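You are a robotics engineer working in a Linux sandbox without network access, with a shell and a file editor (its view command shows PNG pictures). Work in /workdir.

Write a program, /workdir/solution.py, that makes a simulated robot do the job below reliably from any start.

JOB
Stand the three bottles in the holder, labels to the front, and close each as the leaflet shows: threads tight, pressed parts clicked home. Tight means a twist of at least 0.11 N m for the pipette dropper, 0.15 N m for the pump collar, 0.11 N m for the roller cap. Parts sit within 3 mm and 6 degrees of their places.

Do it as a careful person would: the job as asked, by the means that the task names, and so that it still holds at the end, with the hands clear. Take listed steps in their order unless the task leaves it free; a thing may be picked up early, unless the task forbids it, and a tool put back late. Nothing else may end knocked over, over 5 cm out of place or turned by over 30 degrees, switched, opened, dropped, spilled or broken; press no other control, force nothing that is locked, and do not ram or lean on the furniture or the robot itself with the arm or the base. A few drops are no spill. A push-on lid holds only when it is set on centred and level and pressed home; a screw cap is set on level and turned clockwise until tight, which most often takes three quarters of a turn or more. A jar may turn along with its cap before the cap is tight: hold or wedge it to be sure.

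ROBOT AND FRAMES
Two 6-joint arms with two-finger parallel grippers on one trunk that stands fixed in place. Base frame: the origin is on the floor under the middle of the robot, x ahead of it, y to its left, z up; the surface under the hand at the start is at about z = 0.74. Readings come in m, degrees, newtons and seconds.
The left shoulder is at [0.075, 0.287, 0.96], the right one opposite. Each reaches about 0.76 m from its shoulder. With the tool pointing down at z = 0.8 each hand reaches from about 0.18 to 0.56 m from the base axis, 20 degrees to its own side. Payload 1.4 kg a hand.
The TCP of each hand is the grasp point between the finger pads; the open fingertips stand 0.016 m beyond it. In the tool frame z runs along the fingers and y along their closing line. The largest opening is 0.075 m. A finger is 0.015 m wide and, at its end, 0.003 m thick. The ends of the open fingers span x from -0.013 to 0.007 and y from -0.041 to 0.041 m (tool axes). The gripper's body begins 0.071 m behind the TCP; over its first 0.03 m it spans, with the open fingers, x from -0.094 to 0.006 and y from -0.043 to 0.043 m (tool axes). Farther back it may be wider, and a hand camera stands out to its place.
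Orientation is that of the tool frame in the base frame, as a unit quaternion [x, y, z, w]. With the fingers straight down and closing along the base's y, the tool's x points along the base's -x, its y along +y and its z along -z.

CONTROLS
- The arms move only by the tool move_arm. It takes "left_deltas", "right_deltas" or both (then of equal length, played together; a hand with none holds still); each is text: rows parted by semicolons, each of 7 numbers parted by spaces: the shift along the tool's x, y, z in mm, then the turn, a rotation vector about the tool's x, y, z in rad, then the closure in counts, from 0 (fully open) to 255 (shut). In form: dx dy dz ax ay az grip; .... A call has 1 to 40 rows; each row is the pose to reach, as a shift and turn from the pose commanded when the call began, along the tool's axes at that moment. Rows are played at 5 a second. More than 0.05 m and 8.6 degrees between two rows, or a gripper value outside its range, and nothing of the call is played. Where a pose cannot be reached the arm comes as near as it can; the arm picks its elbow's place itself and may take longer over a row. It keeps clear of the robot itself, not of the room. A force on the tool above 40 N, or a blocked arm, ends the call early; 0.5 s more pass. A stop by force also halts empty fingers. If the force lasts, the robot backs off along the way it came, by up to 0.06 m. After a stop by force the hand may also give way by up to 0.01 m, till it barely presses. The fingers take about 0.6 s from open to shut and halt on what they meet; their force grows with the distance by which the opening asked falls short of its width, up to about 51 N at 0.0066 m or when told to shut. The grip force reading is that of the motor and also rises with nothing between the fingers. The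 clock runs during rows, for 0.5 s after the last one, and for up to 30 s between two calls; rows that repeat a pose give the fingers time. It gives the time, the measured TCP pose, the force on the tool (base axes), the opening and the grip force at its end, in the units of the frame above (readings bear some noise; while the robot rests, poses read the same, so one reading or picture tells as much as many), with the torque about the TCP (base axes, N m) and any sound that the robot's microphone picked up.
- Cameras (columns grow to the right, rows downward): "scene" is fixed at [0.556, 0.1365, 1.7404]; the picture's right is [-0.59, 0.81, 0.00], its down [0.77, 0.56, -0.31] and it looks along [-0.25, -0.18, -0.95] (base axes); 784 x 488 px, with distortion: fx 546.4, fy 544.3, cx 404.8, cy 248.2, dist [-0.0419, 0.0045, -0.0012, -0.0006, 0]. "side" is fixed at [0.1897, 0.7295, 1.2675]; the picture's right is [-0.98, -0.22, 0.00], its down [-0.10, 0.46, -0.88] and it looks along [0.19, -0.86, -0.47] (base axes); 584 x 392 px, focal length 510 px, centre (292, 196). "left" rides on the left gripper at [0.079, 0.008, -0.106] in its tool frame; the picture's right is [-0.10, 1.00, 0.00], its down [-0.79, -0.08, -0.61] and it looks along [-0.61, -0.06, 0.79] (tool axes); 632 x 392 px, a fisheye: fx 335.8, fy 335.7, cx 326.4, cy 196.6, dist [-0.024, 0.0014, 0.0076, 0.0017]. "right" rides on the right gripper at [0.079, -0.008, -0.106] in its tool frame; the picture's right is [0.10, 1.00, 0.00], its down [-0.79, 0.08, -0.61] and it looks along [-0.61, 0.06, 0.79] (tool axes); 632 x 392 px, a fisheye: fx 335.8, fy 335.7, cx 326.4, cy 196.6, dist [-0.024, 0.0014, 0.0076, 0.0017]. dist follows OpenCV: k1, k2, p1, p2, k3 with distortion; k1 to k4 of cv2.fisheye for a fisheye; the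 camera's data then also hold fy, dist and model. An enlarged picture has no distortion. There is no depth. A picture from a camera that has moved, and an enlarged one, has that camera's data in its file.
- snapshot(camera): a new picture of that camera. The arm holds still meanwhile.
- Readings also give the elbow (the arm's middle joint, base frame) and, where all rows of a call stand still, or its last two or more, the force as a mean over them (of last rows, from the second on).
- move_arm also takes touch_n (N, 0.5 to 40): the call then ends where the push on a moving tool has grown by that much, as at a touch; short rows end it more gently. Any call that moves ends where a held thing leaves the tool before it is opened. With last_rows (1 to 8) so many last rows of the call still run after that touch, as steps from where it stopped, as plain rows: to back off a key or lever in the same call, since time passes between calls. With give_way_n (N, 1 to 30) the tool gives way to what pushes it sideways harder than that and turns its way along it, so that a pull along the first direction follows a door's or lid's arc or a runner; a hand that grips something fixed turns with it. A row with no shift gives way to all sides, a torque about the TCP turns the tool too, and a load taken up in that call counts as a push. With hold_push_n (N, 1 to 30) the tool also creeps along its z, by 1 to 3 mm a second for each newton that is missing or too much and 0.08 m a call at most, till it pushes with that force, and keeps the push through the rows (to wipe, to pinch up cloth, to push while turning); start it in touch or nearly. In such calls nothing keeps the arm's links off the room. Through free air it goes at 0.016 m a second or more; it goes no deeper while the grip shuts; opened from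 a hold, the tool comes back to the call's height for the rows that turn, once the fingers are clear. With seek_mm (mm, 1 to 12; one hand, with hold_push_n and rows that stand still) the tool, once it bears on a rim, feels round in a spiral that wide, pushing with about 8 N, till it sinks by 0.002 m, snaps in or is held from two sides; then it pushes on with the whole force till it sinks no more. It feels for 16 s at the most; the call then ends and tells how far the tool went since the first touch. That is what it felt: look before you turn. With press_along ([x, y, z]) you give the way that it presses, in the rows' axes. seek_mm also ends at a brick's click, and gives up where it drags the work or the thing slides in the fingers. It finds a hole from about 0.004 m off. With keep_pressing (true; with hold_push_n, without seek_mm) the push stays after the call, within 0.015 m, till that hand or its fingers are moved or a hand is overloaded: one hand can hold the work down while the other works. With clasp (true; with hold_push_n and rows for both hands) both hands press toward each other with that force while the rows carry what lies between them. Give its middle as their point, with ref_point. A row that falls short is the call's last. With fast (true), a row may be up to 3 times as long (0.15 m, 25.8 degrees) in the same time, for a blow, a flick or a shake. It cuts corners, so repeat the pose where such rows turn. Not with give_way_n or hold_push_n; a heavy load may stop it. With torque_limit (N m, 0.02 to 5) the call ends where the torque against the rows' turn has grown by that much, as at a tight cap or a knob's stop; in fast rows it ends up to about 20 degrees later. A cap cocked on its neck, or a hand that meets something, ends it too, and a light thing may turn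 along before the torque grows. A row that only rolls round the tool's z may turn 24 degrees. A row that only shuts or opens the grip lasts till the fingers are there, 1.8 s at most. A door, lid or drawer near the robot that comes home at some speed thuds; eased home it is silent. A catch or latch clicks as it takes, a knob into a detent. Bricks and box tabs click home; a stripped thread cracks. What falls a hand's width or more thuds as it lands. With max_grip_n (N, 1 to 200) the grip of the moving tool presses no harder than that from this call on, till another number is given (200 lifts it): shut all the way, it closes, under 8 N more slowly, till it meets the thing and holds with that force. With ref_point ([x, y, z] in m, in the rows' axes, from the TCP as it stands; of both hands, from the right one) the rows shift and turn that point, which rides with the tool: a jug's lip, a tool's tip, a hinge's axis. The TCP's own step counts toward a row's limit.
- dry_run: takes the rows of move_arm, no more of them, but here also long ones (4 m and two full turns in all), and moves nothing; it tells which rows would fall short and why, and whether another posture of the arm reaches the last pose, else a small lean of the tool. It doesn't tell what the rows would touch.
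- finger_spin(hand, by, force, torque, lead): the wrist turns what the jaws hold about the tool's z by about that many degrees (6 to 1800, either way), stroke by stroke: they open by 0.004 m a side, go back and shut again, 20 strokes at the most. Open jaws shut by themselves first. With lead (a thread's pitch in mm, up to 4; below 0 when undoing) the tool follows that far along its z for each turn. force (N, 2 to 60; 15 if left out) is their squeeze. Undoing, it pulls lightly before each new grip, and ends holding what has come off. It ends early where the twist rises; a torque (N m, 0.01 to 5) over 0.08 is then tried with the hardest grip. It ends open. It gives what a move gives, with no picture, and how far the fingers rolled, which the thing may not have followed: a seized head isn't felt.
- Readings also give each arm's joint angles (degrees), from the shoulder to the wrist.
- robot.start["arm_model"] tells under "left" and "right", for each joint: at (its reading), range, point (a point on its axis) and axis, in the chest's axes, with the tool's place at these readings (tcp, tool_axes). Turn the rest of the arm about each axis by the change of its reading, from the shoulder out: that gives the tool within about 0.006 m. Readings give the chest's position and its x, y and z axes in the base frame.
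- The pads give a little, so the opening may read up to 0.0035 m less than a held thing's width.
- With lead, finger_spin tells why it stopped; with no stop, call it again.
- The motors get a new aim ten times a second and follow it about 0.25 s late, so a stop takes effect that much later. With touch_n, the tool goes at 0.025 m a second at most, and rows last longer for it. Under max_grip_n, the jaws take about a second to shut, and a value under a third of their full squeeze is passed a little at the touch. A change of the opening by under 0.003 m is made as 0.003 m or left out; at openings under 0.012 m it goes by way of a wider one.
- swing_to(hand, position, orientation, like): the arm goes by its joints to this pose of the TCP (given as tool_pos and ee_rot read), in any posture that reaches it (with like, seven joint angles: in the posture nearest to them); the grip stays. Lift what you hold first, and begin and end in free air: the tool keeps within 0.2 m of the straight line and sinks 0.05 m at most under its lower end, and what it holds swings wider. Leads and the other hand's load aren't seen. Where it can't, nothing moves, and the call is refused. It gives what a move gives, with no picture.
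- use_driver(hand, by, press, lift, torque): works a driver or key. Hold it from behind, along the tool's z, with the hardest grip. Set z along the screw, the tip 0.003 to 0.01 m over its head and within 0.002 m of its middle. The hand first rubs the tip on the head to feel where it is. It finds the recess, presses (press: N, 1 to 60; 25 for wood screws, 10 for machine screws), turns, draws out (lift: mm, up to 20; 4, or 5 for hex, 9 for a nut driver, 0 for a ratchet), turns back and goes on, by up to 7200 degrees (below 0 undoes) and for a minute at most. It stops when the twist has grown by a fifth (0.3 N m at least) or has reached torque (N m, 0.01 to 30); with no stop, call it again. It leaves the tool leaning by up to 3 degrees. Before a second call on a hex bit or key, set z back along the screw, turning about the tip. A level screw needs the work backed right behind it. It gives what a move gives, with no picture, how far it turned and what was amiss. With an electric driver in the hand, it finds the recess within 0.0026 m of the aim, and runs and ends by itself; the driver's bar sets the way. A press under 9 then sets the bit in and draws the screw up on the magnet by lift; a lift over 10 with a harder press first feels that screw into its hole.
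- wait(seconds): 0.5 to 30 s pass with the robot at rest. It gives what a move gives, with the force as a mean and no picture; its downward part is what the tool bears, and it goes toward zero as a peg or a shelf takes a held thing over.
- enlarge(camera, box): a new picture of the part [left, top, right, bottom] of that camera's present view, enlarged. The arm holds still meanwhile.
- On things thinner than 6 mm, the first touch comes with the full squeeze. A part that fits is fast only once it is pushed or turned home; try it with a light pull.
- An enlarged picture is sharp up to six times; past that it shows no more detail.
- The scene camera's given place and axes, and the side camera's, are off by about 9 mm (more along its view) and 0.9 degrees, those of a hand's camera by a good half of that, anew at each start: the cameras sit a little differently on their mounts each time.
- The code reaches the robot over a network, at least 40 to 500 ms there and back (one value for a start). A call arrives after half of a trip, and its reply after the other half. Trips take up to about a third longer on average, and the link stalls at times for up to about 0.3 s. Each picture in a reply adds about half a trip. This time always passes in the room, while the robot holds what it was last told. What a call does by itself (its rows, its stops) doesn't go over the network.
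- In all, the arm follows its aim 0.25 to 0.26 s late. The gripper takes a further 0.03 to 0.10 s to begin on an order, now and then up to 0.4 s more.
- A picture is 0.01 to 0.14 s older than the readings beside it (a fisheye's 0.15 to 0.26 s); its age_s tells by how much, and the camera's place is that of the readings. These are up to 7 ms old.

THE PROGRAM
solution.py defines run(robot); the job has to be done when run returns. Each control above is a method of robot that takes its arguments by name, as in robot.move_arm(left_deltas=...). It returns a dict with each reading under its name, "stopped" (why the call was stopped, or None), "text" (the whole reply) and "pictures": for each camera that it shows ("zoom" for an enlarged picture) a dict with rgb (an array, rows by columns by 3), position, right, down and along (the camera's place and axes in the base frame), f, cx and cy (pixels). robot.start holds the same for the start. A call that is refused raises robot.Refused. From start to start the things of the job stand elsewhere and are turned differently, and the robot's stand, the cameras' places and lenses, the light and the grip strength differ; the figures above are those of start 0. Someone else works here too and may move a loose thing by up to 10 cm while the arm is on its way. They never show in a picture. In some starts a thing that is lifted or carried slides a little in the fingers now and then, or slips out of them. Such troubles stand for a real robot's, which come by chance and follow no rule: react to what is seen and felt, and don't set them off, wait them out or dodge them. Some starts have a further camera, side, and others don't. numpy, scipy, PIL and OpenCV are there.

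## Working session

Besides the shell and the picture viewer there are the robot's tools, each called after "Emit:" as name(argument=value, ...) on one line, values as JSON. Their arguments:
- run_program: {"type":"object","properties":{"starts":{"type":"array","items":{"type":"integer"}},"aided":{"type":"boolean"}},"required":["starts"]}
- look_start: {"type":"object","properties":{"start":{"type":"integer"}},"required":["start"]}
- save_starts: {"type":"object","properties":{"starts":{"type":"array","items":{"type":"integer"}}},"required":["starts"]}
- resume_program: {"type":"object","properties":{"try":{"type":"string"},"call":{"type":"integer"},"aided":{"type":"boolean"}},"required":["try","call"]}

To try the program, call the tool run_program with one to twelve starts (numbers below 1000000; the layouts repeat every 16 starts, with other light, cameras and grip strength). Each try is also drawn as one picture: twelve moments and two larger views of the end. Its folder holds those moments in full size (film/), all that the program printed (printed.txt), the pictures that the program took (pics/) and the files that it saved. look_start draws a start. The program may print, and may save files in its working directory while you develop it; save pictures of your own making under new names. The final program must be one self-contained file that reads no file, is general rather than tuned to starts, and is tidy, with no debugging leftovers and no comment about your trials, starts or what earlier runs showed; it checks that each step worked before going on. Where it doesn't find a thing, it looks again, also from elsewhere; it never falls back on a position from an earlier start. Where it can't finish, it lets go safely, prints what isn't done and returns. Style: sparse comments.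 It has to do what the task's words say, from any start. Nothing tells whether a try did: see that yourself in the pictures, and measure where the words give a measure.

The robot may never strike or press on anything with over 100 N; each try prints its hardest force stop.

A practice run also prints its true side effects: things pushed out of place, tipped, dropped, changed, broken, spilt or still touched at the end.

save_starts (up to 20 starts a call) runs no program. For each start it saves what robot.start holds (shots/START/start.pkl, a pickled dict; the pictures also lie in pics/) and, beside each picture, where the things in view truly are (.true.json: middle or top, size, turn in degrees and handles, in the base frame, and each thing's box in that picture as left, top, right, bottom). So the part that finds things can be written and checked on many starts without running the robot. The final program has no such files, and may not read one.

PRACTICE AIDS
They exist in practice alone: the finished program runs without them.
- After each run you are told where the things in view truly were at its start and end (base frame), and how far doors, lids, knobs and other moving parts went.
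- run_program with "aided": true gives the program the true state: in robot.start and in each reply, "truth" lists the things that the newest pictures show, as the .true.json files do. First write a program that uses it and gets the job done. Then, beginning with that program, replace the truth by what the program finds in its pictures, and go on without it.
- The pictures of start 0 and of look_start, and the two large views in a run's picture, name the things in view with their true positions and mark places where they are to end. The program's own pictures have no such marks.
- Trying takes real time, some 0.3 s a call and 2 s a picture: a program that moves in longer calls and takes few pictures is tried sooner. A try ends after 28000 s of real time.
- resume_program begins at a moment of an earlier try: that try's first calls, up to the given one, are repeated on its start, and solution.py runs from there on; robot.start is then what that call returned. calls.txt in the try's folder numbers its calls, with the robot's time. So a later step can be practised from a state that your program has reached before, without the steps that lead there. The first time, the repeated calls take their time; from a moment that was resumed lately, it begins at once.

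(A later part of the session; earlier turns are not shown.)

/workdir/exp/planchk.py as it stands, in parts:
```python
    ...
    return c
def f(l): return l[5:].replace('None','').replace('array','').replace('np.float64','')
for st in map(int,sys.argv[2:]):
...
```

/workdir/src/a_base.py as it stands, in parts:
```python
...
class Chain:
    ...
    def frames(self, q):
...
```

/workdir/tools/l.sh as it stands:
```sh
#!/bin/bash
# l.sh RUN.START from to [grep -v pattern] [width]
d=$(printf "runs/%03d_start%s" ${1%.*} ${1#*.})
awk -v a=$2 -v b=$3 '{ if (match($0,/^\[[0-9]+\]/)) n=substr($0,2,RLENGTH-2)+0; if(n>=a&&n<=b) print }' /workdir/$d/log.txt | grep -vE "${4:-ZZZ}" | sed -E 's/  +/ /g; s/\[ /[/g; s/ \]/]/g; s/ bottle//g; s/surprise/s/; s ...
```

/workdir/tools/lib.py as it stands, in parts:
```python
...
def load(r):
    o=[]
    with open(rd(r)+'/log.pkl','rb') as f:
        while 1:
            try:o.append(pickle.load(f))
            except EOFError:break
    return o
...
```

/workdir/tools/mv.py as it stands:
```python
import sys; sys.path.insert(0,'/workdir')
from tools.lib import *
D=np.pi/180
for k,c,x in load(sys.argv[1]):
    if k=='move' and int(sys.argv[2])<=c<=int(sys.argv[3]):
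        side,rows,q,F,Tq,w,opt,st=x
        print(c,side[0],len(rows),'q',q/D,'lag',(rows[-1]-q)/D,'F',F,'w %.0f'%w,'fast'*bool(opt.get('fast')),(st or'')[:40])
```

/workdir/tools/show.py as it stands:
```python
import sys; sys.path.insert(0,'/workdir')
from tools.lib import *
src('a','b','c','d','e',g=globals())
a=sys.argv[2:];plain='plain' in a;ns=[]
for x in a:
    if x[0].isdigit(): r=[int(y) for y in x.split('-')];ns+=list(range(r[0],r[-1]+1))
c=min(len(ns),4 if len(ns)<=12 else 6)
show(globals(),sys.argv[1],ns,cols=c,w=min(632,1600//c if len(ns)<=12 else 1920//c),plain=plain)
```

Emit:
run_program(starts=[49,50,53,56,57,63], aided=true)

```text
start 49: the program ran to its end; ended at 1103 s after 495 calls; force stops 0; side effects: none; picture: runs/028_start49/film.png
truly, at the start (base frame, m): capping holder middle [0.476, -0.091, 0.758], turned 113.0 degrees; dropper show bottle middle [0.489, 0.099, 0.781], turned -116.0 degrees; spray show bottle middle [0.463, 0.206, 0.781], turned -116.0 degrees; roller show bottle middle [0.53, 0.173, 0.781], turned -116.0 degrees; spray pump middle [0.492, -0.356, 0.789], turned -90.0 degrees; neck wiper middle [0.425, -0.27, 0.75], turned -90.0 degrees; pipette dropper middle [0.39, -0.47, 0.752], turned 108.0 degrees; pump collar middle [0.425, -0.37, 0.751], turned -90.0 degrees; spray button middle [0.352, -0.32, 0.751], turned -90.0 degrees; spray cover middle [0.403, 0.235, 0.767], turned -116.0 degrees; roller ball middle [0.425, -0.32, 0.755], turned -90.0 degrees; roller cap middle [0.386, 0.15, 0.759], turned -116.0 degrees; show bottle tray middle [0.449, 0.166, 0.745], turned -116.0 degrees; closure tray middle [0.42, -0.32, 0.774], turned -90.0 degrees
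truly, at the end (base frame, m): capping holder middle [0.476, -0.091, 0.758], turned 113.0 degrees; dropper show bottle middle [0.497, -0.151, 0.791], turned 110.0 degrees; spray show bottle middle [0.472, -0.092, 0.791], turned 113.0 degrees; roller show bottle middle [0.448, -0.033, 0.791], turned 112.0 degrees; spray pump middle [0.384, -0.079, 0.747], turned -18.0 degrees; neck wiper middle [0.497, -0.151, 0.827], turned -80.0 degrees; pipette dropper middle [0.497, -0.151, 0.815], turned 28.0 degrees; pump collar middle [0.425, -0.37, 0.751], turned -90.0 degrees; spray button middle [0.352, -0.32, 0.751], turned -90.0 degrees; spray cover middle [0.403, 0.235, 0.767], turned -116.0 degrees; roller ball middle [0.448, -0.033, 0.831], turned -47.0 degrees; roller cap middle [0.448, -0.033, 0.838], turned -137.0 degrees; show bottle tray middle [0.449, 0.166, 0.745], turned -116.0 degrees; closure tray middle [0.42, -0.32, 0.774], turned -90.0 degrees; show bottle leaflet middle [0.773, -0.031, 0.873], turned -92.0 degrees
[88] the fingers missed the green bottle
[313] the pump doesn't go in
[402] the pump is nowhere to be seen
[446] the fingers missed the cap
[483] the fingers missed the cap
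[495] the fingers missed the cap
FAILED work Enough()
not home ['pump', 'collar', 'button', 'cover', 'cap'] t=1103

start 50: the program ran to its end; ended at 449 s after 244 calls; force stops 0; side effects: none; picture: runs/028_start50/film.png
truly, at the start (base frame, m): capping holder middle [0.391, -0.19, 0.758], turned -172.0 degrees; dropper show bottle middle [0.533, 0.057, 0.781], turned -86.0 degrees; spray show bottle middle [0.457, 0.136, 0.781], turned -86.0 degrees; roller show bottle middle [0.532, 0.141, 0.781], turned -86.0 degrees; spray pump middle [0.483, -0.41, 0.789], turned -92.0 degrees; neck wiper middle [0.419, -0.322, 0.75], turned -92.0 degrees; pipette dropper middle [0.32, -0.43, 0.757], turned 35.0 degrees; pump collar middle [0.416, -0.422, 0.751], turned -92.0 degrees; spray button middle [0.344, -0.37, 0.751], turned -92.0 degrees; spray cover middle [0.391, 0.131, 0.767], turned -86.0 degrees; roller ball middle [0.417, -0.372, 0.755], turned -92.0 degrees; roller cap middle [0.418, 0.049, 0.759], turned -86.0 degrees; closure tray middle [0.412, -0.372, 0.774], turned -92.0 degrees; face cloth middle [0.596, 0.366, 0.758], its own corners [[0.694, 0.454, 0.756], [0.505, 0.455, 0.747], [0.496, 0.303, 0.747], [0.694, 0.276, 0.751]], 39% lying open; face cloth tray middle [0.595, 0.365, 0.76], turned -90.0 degrees; show bottle tray middle [0.465, 0.094, 0.745], turned -86.0 degrees
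truly, at the end (base frame, m): capping holder middle [0.391, -0.19, 0.758], turned -172.0 degrees; dropper show bottle middle [0.455, -0.186, 0.791], turned -172.0 degrees; spray show bottle middle [0.391, -0.195, 0.791], turned -172.0 degrees; roller show bottle middle [0.328, -0.203, 0.791], turned -172.0 degrees; spray pump middle [0.483, -0.41, 0.789], turned -92.0 degrees; neck wiper middle [0.455, -0.186, 0.827], turned -74.0 degrees; pipette dropper middle [0.455, -0.186, 0.821], turned 162.0 degrees; pump collar middle [0.416, -0.422, 0.751], turned -92.0 degrees; spray button middle [0.344, -0.37, 0.751], turned -92.0 degrees; spray cover middle [0.391, 0.131, 0.767], turned -86.0 degrees; roller ball middle [0.417, -0.372, 0.755], turned -92.0 degrees; roller cap middle [0.418, 0.049, 0.759], turned -86.0 degrees; closure tray middle [0.412, -0.372, 0.774], turned -92.0 degrees; show bottle tray middle [0.465, 0.094, 0.745], turned -86.0 degrees; show bottle leaflet middle [0.809, -0.1, 0.873], turned -91.0 degrees
[188] the fingers missed the dropper
[200] the fingers missed the dropper
[212] the fingers missed the dropper
[222] the fingers missed the dropper
[232] the fingers missed the dropper
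[244] the fingers missed the dropper
FAILED work Enough()
not home ['dropper', 'pump', 'collar', 'button', 'cover', 'ball', 'cap'] t=449

start 53: the program ran to its end; ended at 964 s after 469 calls; force stops 0; side effects: none; picture: runs/028_start53/film.png
truly, at the start (base frame, m): capping holder middle [0.441, -0.154, 0.758], turned 21.0 degrees; dropper show bottle middle [0.527, 0.104, 0.781], turned -76.0 degrees; spray show bottle middle [0.439, 0.169, 0.781], turned -76.0 degrees; roller show bottle middle [0.512, 0.187, 0.781], turned -76.0 degrees; spray pump middle [0.492, -0.384, 0.789], turned -88.0 degrees; neck wiper middle [0.422, -0.3, 0.75], turned -88.0 degrees; pipette dropper middle [0.337, -0.38, 0.756], turned 74.0 degrees; pump collar middle [0.426, -0.4, 0.751], turned -88.0 degrees; spray button middle [0.351, -0.353, 0.751], turned -88.0 degrees; spray cover middle [0.374, 0.153, 0.767], turned -76.0 degrees; roller ball middle [0.424, -0.35, 0.755], turned -88.0 degrees; roller cap middle [0.415, 0.077, 0.759], turned -76.0 degrees; closure tray middle [0.419, -0.35, 0.774], turned -88.0 degrees; face cloth middle [0.596, 0.366, 0.758], its own corners [[0.694, 0.454, 0.756], [0.505, 0.455, 0.747], [0.496, 0.303, 0.747], [0.694, 0.276, 0.751]], 39% lying open; face cloth tray middle [0.595, 0.365, 0.76], turned -90.0 degrees; show bottle tray middle [0.454, 0.13, 0.745], turned -76.0 degrees
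truly, at the end (base frame, m): capping holder middle [0.441, -0.154, 0.758], turned 21.0 degrees; dropper show bottle middle [0.38, -0.173, 0.791], turned 21.0 degrees; spray show bottle middle [0.439, -0.15, 0.791], turned 21.0 degrees; roller show bottle middle [0.499, -0.127, 0.791], turned 21.0 degrees; spray pump middle [0.492, -0.384, 0.789], turned -88.0 degrees; neck wiper middle [0.38, -0.173, 0.827], turned -66.0 degrees; pipette dropper middle [0.337, -0.38, 0.756], turned 74.0 degrees; pump collar middle [0.426, -0.4, 0.751], turned -88.0 degrees; spray button middle [0.351, -0.353, 0.751], turned -88.0 degrees; spray cover middle [0.374, 0.153, 0.767], turned -76.0 degrees; roller ball middle [0.424, -0.35, 0.755], turned -88.0 degrees; roller cap middle [0.415, 0.077, 0.759], turned -76.0 degrees; closure tray middle [0.419, -0.35, 0.774], turned -88.0 degrees
[199] the fingers don't get round the dropper
[253] the fingers don't get round the dropper
[307] the fingers don't get round the dropper
[361] the fingers don't get round the dropper
[415] the fingers don't get round the dropper
[469] the fingers don't get round the dropper
FAILED work Enough()
not home ['dropper', 'pump', 'collar', 'button', 'cover', 'ball', 'cap'] t=964

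start 56: the program ran to its end; ended at 465 s after 200 calls; force stops 0; side effects: none; picture: runs/028_start56/film.png
truly, at the start (base frame, m): capping holder middle [0.392, 0.003, 0.758], turned -97.0 degrees; dropper show bottle middle [0.485, 0.188, 0.781], turned -105.0 degrees; spray show bottle middle [0.438, 0.287, 0.781], turned -105.0 degrees; roller show bottle middle [0.511, 0.268, 0.781], turned -105.0 degrees; spray pump middle [0.481, -0.295, 0.789], turned -91.0 degrees; neck wiper middle [0.415, -0.208, 0.75], turned -91.0 degrees; pipette dropper middle [0.483, -0.184, 0.764], turned 162.0 degrees; pump collar middle [0.414, -0.308, 0.751], turned -91.0 degrees; spray button middle [0.342, -0.257, 0.751], turned -91.0 degrees; spray cover middle [0.373, 0.304, 0.767], turned -105.0 degrees; roller ball middle [0.415, -0.258, 0.755], turned -91.0 degrees; roller cap middle [0.373, 0.217, 0.759], turned -105.0 degrees; show bottle tray middle [0.432, 0.245, 0.745], turned -105.0 degrees; closure tray middle [0.41, -0.258, 0.774], turned -91.0 degrees; face cloth middle [0.596, 0.466, 0.758], its own corners [[0.694, 0.554, 0.756], [0.505, 0.555, 0.747], [0.496, 0.403, 0.747], [0.694, 0.376, 0.751]], 39% lying open; face cloth tray middle [0.595, 0.465, 0.76], turned -90.0 degrees
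truly, at the end (base frame, m): capping holder middle [0.392, 0.003, 0.758], turned -97.0 degrees; dropper show bottle middle [0.403, 0.066, 0.791], turned -97.0 degrees; spray show bottle middle [0.396, 0.003, 0.791], turned -97.0 degrees; roller show bottle middle [0.388, -0.06, 0.791], turned -97.0 degrees; spray pump middle [0.482, -0.295, 0.789], turned -92.0 degrees; neck wiper middle [0.403, 0.066, 0.827], turned -37.0 degrees; pipette dropper middle [0.484, -0.185, 0.76], turned -91.0 degrees; pump collar middle [0.415, -0.307, 0.751], turned -92.0 degrees; spray button middle [0.343, -0.255, 0.751], turned -91.0 degrees; spray cover middle [0.373, 0.304, 0.767], turned -105.0 degrees; roller ball middle [0.416, -0.257, 0.755], turned -92.0 degrees; roller cap middle [0.373, 0.217, 0.759], turned -105.0 degrees; closure tray middle [0.411, -0.257, 0.774], turned -92.0 degrees; show bottle leaflet middle [0.768, -0.129, 0.873], turned -72.0 degrees
[150] the fingers missed the dropper
[159] the left arm can't reach
[170] the fingers missed the dropper
[180] the fingers missed the dropper
[190] the fingers missed the dropper
[200] the fingers missed the dropper
FAILED work Enough()
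not home ['dropper', 'pump', 'collar', 'button', 'cover', 'ball', 'cap'] t=465

start 57: the program ran to its end; ended at 252 s after 110 calls; force stops 0; side effects: none; picture: runs/028_start57/film.png
truly, at the start (base frame, m): capping holder middle [0.469, -0.193, 0.758], turned 124.0 degrees; dropper show bottle middle [0.517, 0.06, 0.781], turned -88.0 degrees; spray show bottle middle [0.444, 0.142, 0.781], turned -88.0 degrees; roller show bottle middle [0.519, 0.144, 0.781], turned -88.0 degrees; spray pump middle [0.486, -0.453, 0.789], turned -93.0 degrees; neck wiper middle [0.423, -0.363, 0.75], turned -93.0 degrees; pipette dropper middle [0.358, -0.434, 0.756], turned -3.0 degrees; pump collar middle [0.418, -0.463, 0.751], turned -93.0 degrees; spray button middle [0.348, -0.409, 0.751], turned -93.0 degrees; spray cover middle [0.377, 0.139, 0.767], turned -88.0 degrees; roller ball middle [0.421, -0.413, 0.755], turned -93.0 degrees; roller cap middle [0.402, 0.056, 0.759], turned -88.0 degrees; closure tray middle [0.416, -0.413, 0.774], turned -93.0 degrees; face cloth middle [0.596, 0.316, 0.758], its own corners [[0.694, 0.404, 0.756], [0.505, 0.405, 0.747], [0.496, 0.253, 0.747], [0.694, 0.226, 0.751]], 39% lying open; face cloth tray middle [0.595, 0.315, 0.76], turned -90.0 degrees; show bottle leaflet middle [0.689, -0.291, 0.873], turned -90.0 degrees
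truly, at the end (base frame, m): capping holder middle [0.469, -0.193, 0.758], turned 124.0 degrees; dropper show bottle middle [0.591, 0.071, 0.762], turned -89.0 degrees; spray show bottle middle [0.444, 0.142, 0.781], turned -88.0 degrees; roller show bottle middle [0.519, 0.144, 0.781], turned -88.0 degrees; spray pump middle [0.486, -0.453, 0.789], turned -93.0 degrees; neck wiper middle [0.423, -0.363, 0.75], turned -93.0 degrees; pipette dropper middle [0.358, -0.434, 0.756], turned -3.0 degrees; pump collar middle [0.418, -0.463, 0.751], turned -93.0 degrees; spray button middle [0.348, -0.409, 0.751], turned -93.0 degrees; spray cover middle [0.377, 0.139, 0.767], turned -88.0 degrees; roller ball middle [0.421, -0.413, 0.755], turned -93.0 degrees; roller cap middle [0.402, 0.056, 0.759], turned -88.0 degrees; show bottle tray middle [0.45, 0.1, 0.745], turned -88.0 degrees; face cloth middle [0.596, 0.316, 0.758], its own corners [[0.694, 0.404, 0.756], [0.505, 0.405, 0.747], [0.496, 0.253, 0.747], [0.694, 0.226, 0.751]], 39% lying open; face cloth tray middle [0.595, 0.315, 0.76], turned -90.0 degrees
[49] the right arm was stopped: stopped in row 6 (right hand): the held thing left the tool; the commanded pose is now the measured one
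[87] the brown bottle isn't where it was
[101] no arm can take the brown bottle to its place
[104] no arm can take the brown bottle to its place
[107] no arm can take the brown bottle to its place
[110] no arm can take the brown bottle to its place
FAILED work Enough()
not home ['brown bottle', 'green bottle', 'blue bottle', 'wiper', 'dropper', 'pump', 'collar', 'button', 'cover', 'ball', 'cap'] t=252

start 63: the program ran to its end; ended at 524 s after 230 calls; force stops 0; side effects: none; picture: runs/028_start63/film.png
truly, at the start (base frame, m): capping holder middle [0.513, 0.033, 0.758], turned -66.0 degrees; dropper show bottle middle [0.577, 0.238, 0.781], turned -96.0 degrees; spray show bottle middle [0.515, 0.328, 0.781], turned -96.0 degrees; roller show bottle middle [0.59, 0.321, 0.781], turned -96.0 degrees; spray pump middle [0.538, -0.257, 0.789], turned -90.0 degrees; neck wiper middle [0.476, -0.166, 0.751], turned -71.0 degrees; pipette dropper middle [0.481, -0.142, 0.761], turned 31.0 degrees; pump collar middle [0.471, -0.271, 0.751], turned -90.0 degrees; spray button middle [0.398, -0.22, 0.751], turned -90.0 degrees; spray cover middle [0.448, 0.335, 0.767], turned -96.0 degrees; roller ball middle [0.471, -0.221, 0.755], turned -90.0 degrees; roller cap middle [0.462, 0.249, 0.759], turned -96.0 degrees; show bottle tray middle [0.516, 0.286, 0.745], turned -96.0 degrees; closure tray middle [0.466, -0.221, 0.774], turned -90.0 degrees
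truly, at the end (base frame, m): capping holder middle [0.513, 0.033, 0.758], turned -66.0 degrees; dropper show bottle middle [0.49, 0.093, 0.791], turned -67.0 degrees; spray show bottle middle [0.516, 0.034, 0.791], turned -66.0 degrees; roller show bottle middle [0.542, -0.025, 0.791], turned -66.0 degrees; spray pump middle [0.555, -0.258, 0.789], turned -94.0 degrees; neck wiper middle [0.506, -0.173, 0.752], turned -53.0 degrees; pipette dropper middle [0.507, -0.143, 0.757], turned 42.0 degrees; pump collar middle [0.487, -0.267, 0.751], turned -94.0 degrees; spray button middle [0.418, -0.212, 0.751], turned -94.0 degrees; spray cover middle [0.449, 0.335, 0.767], turned -96.0 degrees; roller ball middle [0.491, -0.217, 0.755], turned -94.0 degrees; roller cap middle [0.462, 0.249, 0.759], turned -96.0 degrees; closure tray middle [0.486, -0.217, 0.774], turned -94.0 degrees; show bottle leaflet middle [0.868, -0.099, 0.873], turned -103.0 degrees
[132] the fingers missed the dropper
[144] the fingers missed the dropper
[156] the fingers missed the dropper
[166] the fingers missed the dropper
[182] the fingers missed the dropper
[230] the fingers don't get round the dropper
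FAILED work Enough()
not home ['wiper', 'dropper', 'pump', 'collar', 'button', 'cover', 'ball', 'cap'] t=524
```

```bash
cd /workdir; for s in 49 50 56 63; do echo == $s; grep -B3 "TROUBLE the fingers missed" runs/028_start$s/log.txt | grep -E "gripped|close in" | head -6 | cut -c1-100; done; python3 tools/mv.py 28.50 180 188; echo; tools/l.sh 28.53 148 199 'pic |guesses|rivals|label' 150 | head -50
```

```text
== 49
[83]  close in [-0.52 -0.58 -1.86] -1.880 seen
[84]  gripped 33.100
[441]  close in [-2.24 -1.71  1.51] 0.576 seen
[442]  gripped 31.000
[478]  close in [0.48 0.24 0.72] 0.783 seen
[479]  gripped 29.500
== 50
[183]  close in [-0.14 -2.23  1.32] 1.293 seen
[184]  gripped 30.100
[195]  close in [-0.77 -2.08 -0.38] -0.500 seen
[196]  gripped 30.300
[207]  close in [-0.69 -1.03 -1.64] -1.719 seen
[208]  gripped 30.900
== 56
[145]  close in [ 3.    0.58 -0.75] 1.355 seen
[146]  gripped 20.000
[165]  close in [-1.69 -0.88  0.29] -0.854 seen
[166]  gripped 20.300
[175]  close in [-0.73 -1.66  0.3 ] -0.311 seen
[176]  gripped 19.700
== 63
[127]  close in [ 1.2  -1.07  0.73] 0.898 seen
[128]  gripped 29.000
[139]  close in [0.95 1.59 0.29] 0.506 seen
[140]  gripped 29.600
[151]  close in [ 0.21 -1.79  2.24] 2.256 seen
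[152]  gripped 28.700
181 r 22 q [ 17.8   35.98  -2.03 -34.83  10.29  81.34] lag [ 0.03 -0.64 -0.23 -0.15  0.07 -0.  ] F [5.4 1.4 0.1] w 50 fast 
182 r 22 q [ 17.9   35.02  -1.51 -35.    10.31  81.28] lag [-0.1   0.3  -0.71 -0.01  0.1   0.06] F [-4.3 -1.  -0.8] w 50 fast 
184 r 3 q [ 17.95  34.99  -1.51 -35.03  10.31  81.32] lag [-0.05 -0.18 -0.21  0.03  0.01 -0.04] F [ 2.2 -0.4  0.1] w 30  
186 l 3 q [ 32.03  -1.23   8.5  -98.29   0.5    0.1 ] lag [ 0.13 -0.21 -0.19 -0.01 -0.    0.01] F [1.1 1.1 1.1] w 42  
187 r 3 q [ 17.91  34.99  -1.53 -35.11  10.3   81.31] lag [-0.1  -0.21 -0.17 -0.01  0.02  0.  ] F [ 1.9  0.3 -0.3] w 37  
188 r 6 q [ 17.89  31.36  -8.   -25.17  10.34  81.31] lag [ 0.02 -0.84 -1.83  1.04 -0.04  0.  ] F [-1.5 -0.2 -3.7] w 37  

[151] fit brown sup 0.77 weak 0.52 n 346 s 1.6 [0.37 0.4 0.52 0.21 -0.03 0.07]
[151] fit wiper sup 0.92 weak 0.84 n 340 s 1.8 [-0.84 -0.33 -0.68 0.89 -0.51 -0.]
[151] left wiper [-0.16 0.12 66.15] [0.12 0.15 0.44] <wiper [380 -173 820 833] y-66 t0>
[151] ===== dropper t=278 real 428
[151] PLAN direct dropper 3.419 here 1.493 there 1.315
[151] PLAN dropper 3.419 right h 62 lean 34.000 spin 180.000 via None
[152] TEXT ["right hand out of reach, approached as far as the arm can: row 11 (row 11: the arm would meet the robot's body; short by 0.016 m and 0.0 
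[153] fit dropper sup 0.72 weak 0.57 n 172 s 1.4 [-3.26 -0.38 -3.84 0.01 0.87 -0.11]
[153] hover [22.56 -1.64 55.02] opening 38.400
[153] close in [21.8 -1.64 42.54] 47.605 seen
[154] TEXT ["right hand out of reach, approached as far as the arm can: row 2 (row 2: the arm would meet the robot's body; short by 0.005 m and 0.0 de
[155] settle [1, 3, 4] [0.59 -11.99 -5.05 18.47 0.01 -0.03]
[156] fit dropper sup 0.75 weak 0.64 n 288 s 2.0 [-0.35 -1.84 0.9 -0.25 -0.24 -0.24]
[156] close in [22.45 -1.28 40.17] 46.007 seen
[158] settle [1, 3, 4] [0.6 -12.06 -5.01 18.52 0.01 -0.13]
[159] fit dropper sup 0.76 weak 0.67 n 288 s 0.8 [-0.19 -0.57 0.14 -0.03 -0.06 -0.1]
[159] close in [20.77 -2.68 42.44] 47.235 seen
[161] settle [1, 3, 4] [0.54 -11.89 -4.88 18.14 -0.04 -0.08]
[162] fit dropper sup 0.75 weak 0.66 n 288 s 0.5 [-0.13 -0.33 0.06 -0.03 -0.03 -0.06]
[162] close in [20.37 -2.3 41.87] 46.531 seen
[164] settle [1, 3, 4] [0.81 -11.8 -5.07 18.3 -0.13 -0.19]
[165] fit dropper sup 0.76 weak 0.67 n 288 s 0.3 [-0.05 -0.42 0.05 -0.05 -0.02 -0.07]
[165] close in [20.68 -3.29 42.66] 47.391 seen
[167] settle [1, 3, 4] [0.46 -11.91 -5.27 18.28 0.09 -0.12]
[168] fit dropper sup 0.76 weak 0.64 n 289 s 0.7 [-0.39 -0.43 -0.1 -0.05 0.03 -0.07]
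[168] close in [22.92 -1.6 42.3] 48.092 seen
[170] settle [1, 3, 4] [0.47 -12.12 -5.16 18.54 0.04 -0.07]
[171] fit dropper sup 0.76 weak 0.67 n 288 s 0.4 [-0.08 -0.48 -0.13 -0.07 0. -0.07]
[171] close in [21.7 -1.83 43.53] 48.616 seen
[173] settle [1, 3, 4] [0.72 -12.19 -5.06 18.54 -0.07 -0.16]
[174] fit dropper sup 0.75 weak 0.67 n 289 s 0.2 [0.03 -0.2 0.03 -0.04 -0.03 -0.03]
[174] close in [21.55 -2.95 43.09] 48.142 seen
[176] settle [1, 3, 4] [0.49 -11.85 -5.13 18.42 0.03 -0.04]
[177] fit dropper sup 0.76 weak 0.65 n 288 s 0.5 [-0.27 -0.6 -0.15 -0.08 0.04 -0.1]
[177] close in [20.72 -2.11 42.25] 47.045 seen
[179] settle [1, 3, 4] [0.44 -12.09 -5.23 18.54 -0.05 -0.12]
[180] fit dropper sup 0.75 weak 0.65 n 288 s 0.4 [-0.18 0.46 -0.08 0.09 0.01 0.06]
[180] close in [22.21 -2.37 43.06] 48.450 seen
[182] settle [1, 3, 4] [0.5 -11.94 -5.25 18.6 0.04 -0.12]
[183] fit dropper sup 0.75 weak 0.65 n 289 s 0.4 [-0.32 -0.4 -0.3 -0.06 0.05 -0.06]
[183] close in [21.25 -2.58 42.86] 47.846 seen
[185] settle [1, 3, 4] [0.42 -11.7 -4.95 18.08 0.11 -0.06]
[186] fit dropper sup 0.75 weak 0.65 n 288 s 0.2 [-0.06 -0.31 -0.01 -0.05 0.01 -0.04]
[186] close in [19.95 -2.63 42.25] 46.710 seen
[188] settle [1, 3, 4] [0.61 -12.18 -5.29 18.51 -0.03 -0.15]
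[189] fit dropper sup 0.74 weak 0.63 n 289 s 0.4 [-0.07 0.54 0.1 0.08 -0.03 0.08]
[189] close in [23.72 -3.33 43.14] 49.238 seen
[191] settle [1, 3, 4] [0.46 -11.62 -5.28 18.11 -0.03 -0.12]
[192] fit dropper sup 0.75 weak 0.65 n 289 s 0.7 [-0.35 -0.95 -0.31 -0.12 0.07 -0.15]
[192] close in [21.9 -0.88 42.16] 47.498 seen
```

```bash
cd /workdir && grep -h "TEXT" runs/028_start53/log.txt | grep -v "heard" | head -3 | cut -c1-420; python3 tools/mv.py 28.53 152 155; grep -h "TEXT" runs/0[12]*/log.txt | grep -o "row [0-9]*: [a-z' ]*" | sed 's/row [0-9]*: //' | sort | uniq -c; cat > /tmp/c.py <<'EOF'
import sys; sys.path.insert(0,'/workdir')
from tools.lib import *
G={};src('a',g=G);D=np.pi/180
st=[x for k,c,x in load('28.53') if k=='start'][0]
ch=G['Chain'](st['arm_model']['right'],np.array(st['chest position']))
print(ch.points,ch.rest[:3,3])
for k,c,x in load('28.53'):
    if k=='move' and c in(152,154): 
        for q in(x[2],x[1][-1]):
            T,P,A=ch.frames(q);print(q/D,T[:3,3],'\n',P[2:].round().tolist())
EOF
python3 /tmp/c.py
```

```text
[152]   TEXT ["right hand out of reach, approached as far as the arm can: row 11 (row 11: the arm would meet the robot's body; short by 0.016 m and 0.0 degrees)"]
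[154]   TEXT ["right hand out of reach, approached as far as the arm can: row 2 (row 2: the arm would meet the robot's body; short by 0.005 m and 0.0 degrees)"]
152 r 12 q [-18.03  -5.44  65.32 -93.98   3.57   6.59] lag [-0.67  4.81  2.82 -7.72  0.63  0.58] F [0.  1.5 4. ] w 38  
154 r 6 q [-17.73  -4.75  65.44 -94.53   3.37   6.51] lag [ -0.84  15.49   5.26 -21.32   0.2    0.08] F [-1.9  0.8  1.6] w 38  
155 r 22 q [-17.14  -1.95  60.38 -88.04   2.66   6.48] lag [ -0.59  11.79   4.85 -18.47  -0.01   0.03] F [-1.9 -0.8 -2.2] w 38 fast 
      2 the arm would meet the robot's body
[[  59.9  -300.1   919.2 ]
 [  79.89 -300.07  960.1 ]
 [  79.92 -300.09 1224.08]
 [ 324.92 -300.05 1284.14]
 [ 364.41 -300.15 1210.16]
 [ 324.92 -300.15 1174.84]] [ 280.86 -300.15 1043.79]
[-18.03  -5.44  65.32 -93.98   3.57   6.59] [ 316.74 -378.16  817.55] 
 [[55.0, -299.0, 1223.0], [221.0, -353.0, 1041.0], [292.0, -376.0, 1002.0], [280.0, -370.0, 951.0]]
[ -18.7    -0.63   68.14 -101.7     4.2     7.18] [ 313.25 -378.82  797.34] 
 [[76.0, -306.0, 1224.0], [217.0, -353.0, 1021.0], [288.0, -377.0, 982.0], [276.0, -371.0, 930.0]]
[-17.73  -4.75  65.44 -94.53   3.37   6.51] [ 316.58 -377.18  814.92] 
 [[58.0, -300.0, 1223.0], [222.0, -352.0, 1039.0], [293.0, -375.0, 999.0], [281.0, -369.0, 948.0]]
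[ -18.57   10.74   70.7  -115.85    3.57    6.59] [ 312.54 -379.42  763.08] 
 [[126.0, -322.0, 1219.0], [216.0, -353.0, 986.0], [287.0, -376.0, 947.0], [276.0, -370.0, 896.0]]
```

```bash
cd /workdir && tools/l.sh 28.49 236 316 'pic |guesses|rivals|label|settle|fit (green|holder)' 190 | head -70
```

```text
[236] gripped 14.800
[238] fit pump sup 0.64 weak 0.56 n 412 s 0.7 [0.08 0.24 0.06 0.74 -0.61 -0.]
[238] ===== held pump t=476 real 653
[238] turn 350.000 cost 0.734 rise 0.000
[240] fit pump sup 0.55 weak 0.37 n 415 s 1.8 [-0.14 -0.07 -0.06 0.01 0.49 -0.]
[241] ===== over pump t=480 real 660
[241] turn 350.000 cost 0.639 rise 0.000
[244] fit pump sup 0.50 weak 0.35 n 335 s 0.4 [-0.02 -0. -0. 0. 0.04 0.]
[244] line up [-1.22 1.19] aim [0. 0.] gap 12.879 tilt [-1.45 -0.54 -0.05] <pump [473 -89 838 918] y-77 t1> <green [472 -92 754 828] y113 t0>
[246] fit pump sup 0.50 weak 0.26 n 339 s 0.4 [-0.02 -0. -0.01 0.01 0.04 0.]
[246] line up [-0.7 -0.17] aim [0. 0.] gap 13.056 tilt [-1.6 -0.14 -0.24] <pump [474 -90 839 918] y-77 t1> <green [472 -92 754 828] y113 t0>
[247] swung in [0.38 3.78 47.64] entry 58 [-6.1 -2.9 -0.2] lag [-0.08 1.23 -0.34 0.11 -0.01 -0.01]
[248] fit pump sup 0.49 weak 0.27 n 317 s 0.3 [-0.02 -0. -0.01 0.01 0.03 0.]
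[248] seen [0.02 3.42 48.08] <pump [470 -93 816 896] y-77 t2> <green [472 -92 754 828] y113 t0>
[248] resting [-6.19 -2.09] expected [-0.7 -0.17]
[248] turn 350.000 cost 1.355 rise 0.000
[251] fit pump sup 0.52 weak 0.36 n 336 s 0.5 [-0.02 -0.02 -0.06 0.02 0.03 0.]
[251] line up [-1.39 0.78] aim [0. 0.] gap 15.077 tilt [-1.59 -0.31 0.22] <pump [477 -89 836 916] y-76 t1> <green [472 -92 754 828] y113 t0>
[253] fit pump sup 0.52 weak 0.33 n 333 s 0.4 [-0.02 -0.02 -0.02 -0.01 0.04 0.]
[253] line up [0.23 0.23] aim [0. 0.] gap 15.335 tilt [-1.9 -0.11 0.14] <pump [478 -89 837 916] y-77 t1> <green [472 -92 754 828] y113 t0>
[254] swung in [-0.52 3.67 45.09] entry 58 [-7.4 -3.7 -1.3] lag [0.01 0.92 -0.33 0.05 0.03 0.01]
[255] fit pump sup 0.48 weak 0.29 n 304 s 0.5 [-0.02 -0.02 -0.02 0.01 0.04 0.]
[255] seen [-0.08 3.19 45.07] <pump [473 -92 809 889] y-77 t2> <green [472 -92 754 828] y113 t0>
[255] resting [-6.1 -2.16] expected [0.23 0.23]
[255] turn 350.000 cost 1.977 rise 0.000
[258] fit pump sup 0.51 weak 0.26 n 323 s 0.4 [-0.02 -0.02 -0.03 0.01 0.03 0.]
[258] line up [-0.04 2.36] aim [1. 1.] gap 13.085 tilt [-1.72 -0.66 0.11] <pump [480 -87 830 910] y-76 t1> <green [472 -92 754 828] y113 t0>
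[260] fit pump sup 0.52 weak 0.37 n 325 s 0.5 [-0.03 -0.02 -0.04 0.01 0.04 0.]
[260] line up [1.23 1.45] aim [1. 1.] gap 13.061 tilt [-1.93 -0.3 0.11] <pump [481 -88 831 910] y-77 t1> <green [472 -92 754 828] y113 t0>
[261] swung in [2.29 -7.56 66.02] entry 58 [-7.7 -4.3 5.9] lag [-0.12 3.09 0.5 0.11 0.01 0.05]
[262] rubbed [2.1 -4.43 66.7]
[263] fit pump sup 0.49 weak 0.29 n 322 s 0.7 [-0.03 -0.03 -0. 0.02 0.05 0.]
[263] seen [1.12 -5.35 66.96] <pump [481 -88 828 907] y-77 t0> <green [472 -92 754 828] y113 t0>
[263] resting [6.53 3.62] expected [1.23 1.45]
[263] turn 350.000 cost 1.692 rise 0.000
[266] fit pump sup 0.49 weak 0.30 n 331 s 0.7 [-0.03 -0.04 0.01 0. 0.05 0.]
[266] line up [0.45 1.51] aim [-0.5 -0.5] gap 12.531 tilt [-1.37 -0.25 0.18] <pump [478 -88 834 913] y-76 t1> <green [472 -92 754 828] y113 t0>
[268] fit pump sup 0.48 weak 0.25 n 330 s 0.7 [-0.04 -0.04 0.01 0.02 0.05 0.]
[268] line up [-0.39 0.15] aim [-0.5 -0.5] gap 12.745 tilt [-1.18 0.01 0.1] <pump [478 -89 834 913] y-77 t0> <green [472 -92 754 828] y113 t0>
[269] swung in [0.51 3.84 46.26] entry 58 [-7.4 -3.6 -1.5] lag [-0.03 1.11 -0.39 0.13 -0.1 -0.03]
[270] fit pump sup 0.48 weak 0.25 n 305 s 0.6 [-0.03 -0.03 0.01 0.02 0.05 0.]
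[270] seen [0.17 3.68 46.74] <pump [473 -92 810 890] y-77 t3> <green [472 -92 754 828] y113 t0>
[270] resting [-5.71 -1.85] expected [-0.39 0.15]
[270] turn 350.000 cost 1.995 rise 0.000
[273] fit pump sup 0.48 weak 0.28 n 327 s 0.8 [-0.04 -0.04 0. 0.01 0.06 0.]
[273] line up [0.39 2.65] aim [0.75 0.75] gap 14.943 tilt [-1.88 -0.62 0.24] <pump [480 -86 833 912] y-76 t1> <green [472 -92 754 828] y113 t0>
[275] fit pump sup 0.51 weak 0.29 n 326 s 0.7 [-0.03 -0.03 0.01 0. 0.06 0.]
[275] line up [1.3 1.61] aim [0.75 0.75] gap 14.953 tilt [-2. -0.29 0.22] <pump [481 -87 833 913] y-77 t1> <green [472 -92 754 828] y113 t0>
[276] swung in [1.34 -6.44 65.71] entry 58 [-9.8 -5.5 4.4] lag [-0.02 3.24 0.2 0.11 0.05 0.01]
[277] rubbed [1.41 -4.15 65.99]
[278] fit pump sup 0.50 weak 0.31 n 321 s 0.9 [-0.03 -0.05 0.03 0.02 0.06 0.]
[278] seen [1.19 -5.03 66.4] <pump [480 -88 828 907] y-77 t0> <green [472 -92 754 828] y113 t0>
[278] resting [5.85 3.48] expected [1.3 1.61]
[278] turn 350.000 cost 1.824 rise 0.000
[281] fit pump sup 0.48 weak 0.22 n 330 s 0.8 [-0.03 -0.05 0.04 0.02 0.05 0.]
[281] line up [-1.41 1.07] aim [-0.62 -0.56] gap 13.838 tilt [-1.31 -0.31 0.24] <pump [477 -88 835 914] y-76 t1> <green [472 -92 754 828] y113 t0>
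[283] fit pump sup 0.49 weak 0.25 n 330 s 0.9 [-0.03 -0.05 0.03 0.02 0.06 0.]
[283] line up [-0.37 -0.51] aim [-0.62 -0.56] gap 14.339 tilt [-1.46 0.04 0.12] <pump [478 -90 835 914] y-77 t0> <green [472 -92 754 828] y113 t0>
[284] swung in [-0.51 3.88 46.91] entry 58 [-8.9 -3.9 -1.8] lag [-0.02 1.17 -0.39 0.13 -0.01 -0.03]
[285] fit pump sup 0.49 weak 0.31 n 308 s 0.9 [-0.03 -0.05 0.04 0.02 0.06 0.]
[285] seen [-0.47 3.64 47.51] <pump [474 -92 810 890] y-77 t3> <green [472 -92 754 828] y113 t0>
[285] resting [-5.08 -2.35] expected [-0.37 -0.51]
[285] turn 350.000 cost 2.024 rise 0.000
[288] fit pump sup 0.49 weak 0.27 n 323 s 0.9 [-0.04 -0.05 0.04 0.01 0.06 0.]
[288] line up [0.69 2.48] aim [0.69 0.64] gap 13.374 tilt [-1.95 -0.7 0.21] <pump [480 -87 832 911] y-77 t1> <green [472 -92 754 828] y113 t0>
[290] fit pump sup 0.49 weak 0.31 n 325 s 0.8 [-0.03 -0.04 0.03 0.02 0.06 0.]
[290] line up [0.2 0.72] aim [0.69 0.64] gap 13.437 tilt [-1.82 -0.37 0.11] <pump [480 -88 832 911] y-77 t1> <green [472 -92 754 828] y113 t0>
[291] swung in [1.67 -7.47 65.6] entry 58 [-9. -5.2 4.5] lag [-0.08 2.92 0.7 0.16 0.03 -0.02]
[292] rubbed [1.45 -4.61 65.94]
[293] fit pump sup 0.45 weak 0.23 n 321 s 1.6 [-0.08 -0.05 0.06 0.02 0.13 0.]
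```

```bash
cd /workdir && tools/l.sh 28.57 38 104 'guesses|rivals|label|settle|fit (green|blue|cap|cover|rack|grey|white)|NOT SEEN (rack|grey|white)' 170 | head -70; python3 tools/mv.py 28.57 45 50
```

```text
[39] pic 24 f 779
[39] fit brown SLIP sup 0.71 weak 0.43 n 448 s 0.7 [1.26 -0.83 1.31 -0.06 0.42 -4.02]
[39] close in [3.52 0.44 -1.03] 1.164 seen
[40] close in [-1.08 -0.4 -1.06] -1.485 
[41] pic 25 f 788
[41] fit brown sup 0.69 weak 0.39 n 451 s 0.4 [0.12 -0.3 0.02 -0.03 -0.08 0.03]
[41] close in [-0.97 -0.18 -1.16] -1.507 seen
[42] gripped 16.900
[44] pic 26 f 776
[44] fit brown SLIP sup 0.71 weak 0.47 n 402 s 1.0 [1.73 -0.04 0.07 0.53 -0.76 -5.32]
[44] ===== held brown t=103 real 165
[44] turn 0.000 cost 0.719 rise 0.000
[45] TEXT ['stopped in row 6 (right hand): the held thing left the tool; the commanded pose is now the measured one']
[45] TROUBLE the right arm was stopped: stopped in row 6 (right hand): the held thing left the tool; the commanded pose is now the measured one
[49] ===== brown t=113 real 172
[49] LOOK left [508.69 57.13 740.] 0 ['brown']
[52] pic 27 f 519
[52] fit holder sup 0.92 weak 0.61 n 176 s 1.1 [1.79 1.19 -0.08 0.33 -0.12 -0.13]
[53] pic 28 f 1399
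[54] pic 29 f 1447
[55] pic 30 f 1551
[55] LOOK left [508.69 57.13 740.] 0.900 ['brown']
[57] pic 31 f 536
[57] NOT SEEN holder
[58] pic 32 f 1768
[58] LOOK left [508.69 57.13 740.] -0.900 ['brown']
[60] pic 33 f 518
[60] fit holder sup 0.83 weak 0.34 n 339 s 1.4 [1.32 -6.58 -2.73 -0.84 -0.11 0.18]
[61] pic 34 f 1279
[61] LOOK left [460. 0. 740.] 0 ['brown']
[63] pic 35 f 529
[63] fit holder sup 0.73 weak 0.62 n 381 s 1.3 [-1.49 1.97 0.49 -0.03 0.21 -0.58]
[64] pic 36 f 1239
[65] pic 37 f 1347
[66] pic 38 f 1452
[67] pic 39 f 1324
[67] LOOK left [600. 0. 740.] 0 ['brown']
[69] pic 40 f 522
[69] NOT SEEN holder SLIP sup 0.00 weak 0.00 n 0 s 12.5 [21.18 19.92 -9.78 -0. 0. 0.]
[70] pic 41 f 1866
[71] pic 42 f 1177
[71] LOOK left [460. 250. 740.] 0 ['brown']
[73] pic 43 f 530
[73] NOT SEEN holder
[73] LOOK left [600. 250. 740.] 0 ['brown']
[75] pic 44 f 517
[75] NOT SEEN holder
[76] pic 45 f 1304
[76] LOOK left [300. 0. 740.] 0 ['brown']
[78] pic 46 f 536
[78] fit holder sup 0.76 weak 0.56 n 163 s 1.5 [-6.29 0.72 4.44 -0.03 0.71 -0.36]
[78] LOOK left [508.69 57.13 740.] 0.450 ['brown']
[80] pic 47 f 526
[80] NOT SEEN holder
[81] pic 48 f 1536
[81] fit brown sup 0.46 weak 0.14 n 385 s 3.5 [9.77 -0.27 0.44 -1.31 -2.13 1.5]
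[81] FOUND brown [568.42 74.45 778.7] [-0.04 0.02 1.] <brown [591 71 737 786] y-89 t102>
[83] pic 49 f 961
[83] NOT SEEN brown SLIP sup 0.25 weak 0.09 n 311 s 2.5 [-20.68 11.24 -3.87 1.4 4.89 7.72]
[83] TROUBLE the brown isn't where it was
[87] ===== brown t=206 real 300
[87] LOOK left [568.42 74.45 740.] 0 ['brown']
[89] pic 50 f 528
[89] NOT SEEN holder
[90] pic 51 f 1462
[90] LOOK left [568.42 74.45 740.] 0.900 ['brown']
[92] pic 52 f 538
[92] NOT SEEN holder
[93] pic 53 f 1578
[94] pic 54 f 1362
45 r 28 q [ 35.47  53.19 -48.65 -37.45  13.32  19.79] lag [ -21.88  -12.74   34.4    11.2   -47.68 -110.41] F [-0.2  0.9 -0.4] w 0  stopped in row 6 (right hand): the held 
47 l 3 q [ 31.91  -0.95   8.1  -96.98   0.13  -0.18] lag [ 0.22 -0.23 -0.18 -0.5  -0.04 -0.1 ] F [-2.6 -2.1 -3.1] w 75  
49 r 3 q [ 35.56  53.2  -48.63 -37.44  13.31  19.79] lag [-0.07 -0.2  -0.21 -0.    0.01  0.  ] F [-1.9 -1.  -1.1] w 30  
50 r 21 q [-31.77  -0.41   6.91 -97.29  -0.58   0.1 ] lag [-0.58 -1.24  1.84 -1.71 -0.12 -0.75] F [ 5.7 -2.5  3.6] w 30  
```

```bash
cd /workdir && python3 tools/show.py 28.57 27 28 31 40 48 54 plain 2>&1 | tail -3; grep -E "guesses|rivals" runs/028_start57/log.txt | sed -n '/^\[5[2-9]\]/p;/^\[9[0-9]\]/p' | cut -c1-200 | sed 's/np.float64//g; s/ bottle//g' | head -20; grep -E "^\[9[4-9]\].*(FOUND|PLAN)" runs/028_start57/log.txt | cut -c1-160
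```

```text
[52]  guesses True [('brown', 0.45, [543.0, 74.0]), ('brown', 0.45, [560.0, 77.0]), ('brown', 0.44, [543.0, 79.0])]
[53]  rivals [('brown', 0.34), ('brown', 0.35)]
[54]  rivals [('brown', 0.35)]
[54]  guesses False [('brown', 0.46, [576.0, 72.0]), ('brown', 0.41, [573.0, 64.0])]
[55]  rivals [('brown', 0.41), ('brown', 0.34)]
[57]  guesses False [('brown', 0.42, [579.0, 75.0])]
[58]  rivals [('brown', 0.31)]
[90]  rivals [('brown', 0.46)]
[92]  guesses True [('brown', 0.58, [912.0, -93.0]), ('brown', 0.52, [923.0, -94.0]), ('brown', 0.46, [912.0, -98.0]), ('brown', 0.41, [552.0, 64.0])]
[93]  rivals [('brown', 0.53), ('brown', 0.44), ('brown', 0.36)]
[94]  rivals [('brown', 0.33)]
[94]  guesses False [('brown', 0.53, [576.0, 76.0]), ('brown', 0.5, [581.0, 78.0])]
[95]  rivals [('brown', 0.33), ('brown', 0.31)]
[97]  guesses False [('brown', 0.71, [585.0, 78.0]), ('brown', 0.56, [585.0, 69.0])]
[98]  rivals [('brown', 0.77), ('brown', 0.41)]
[98]  FOUND brown bottle [585.43  73.38 760.79] [ 0.97  0.02 -0.22] <brown  [591  71 737 786] y-89 t102>
[98] PLAN direct brown bottle inf here 0.723 there inf
[98] PLAN brown bottle inf left h 46 lean -24.000 spin 0.000 via None
```

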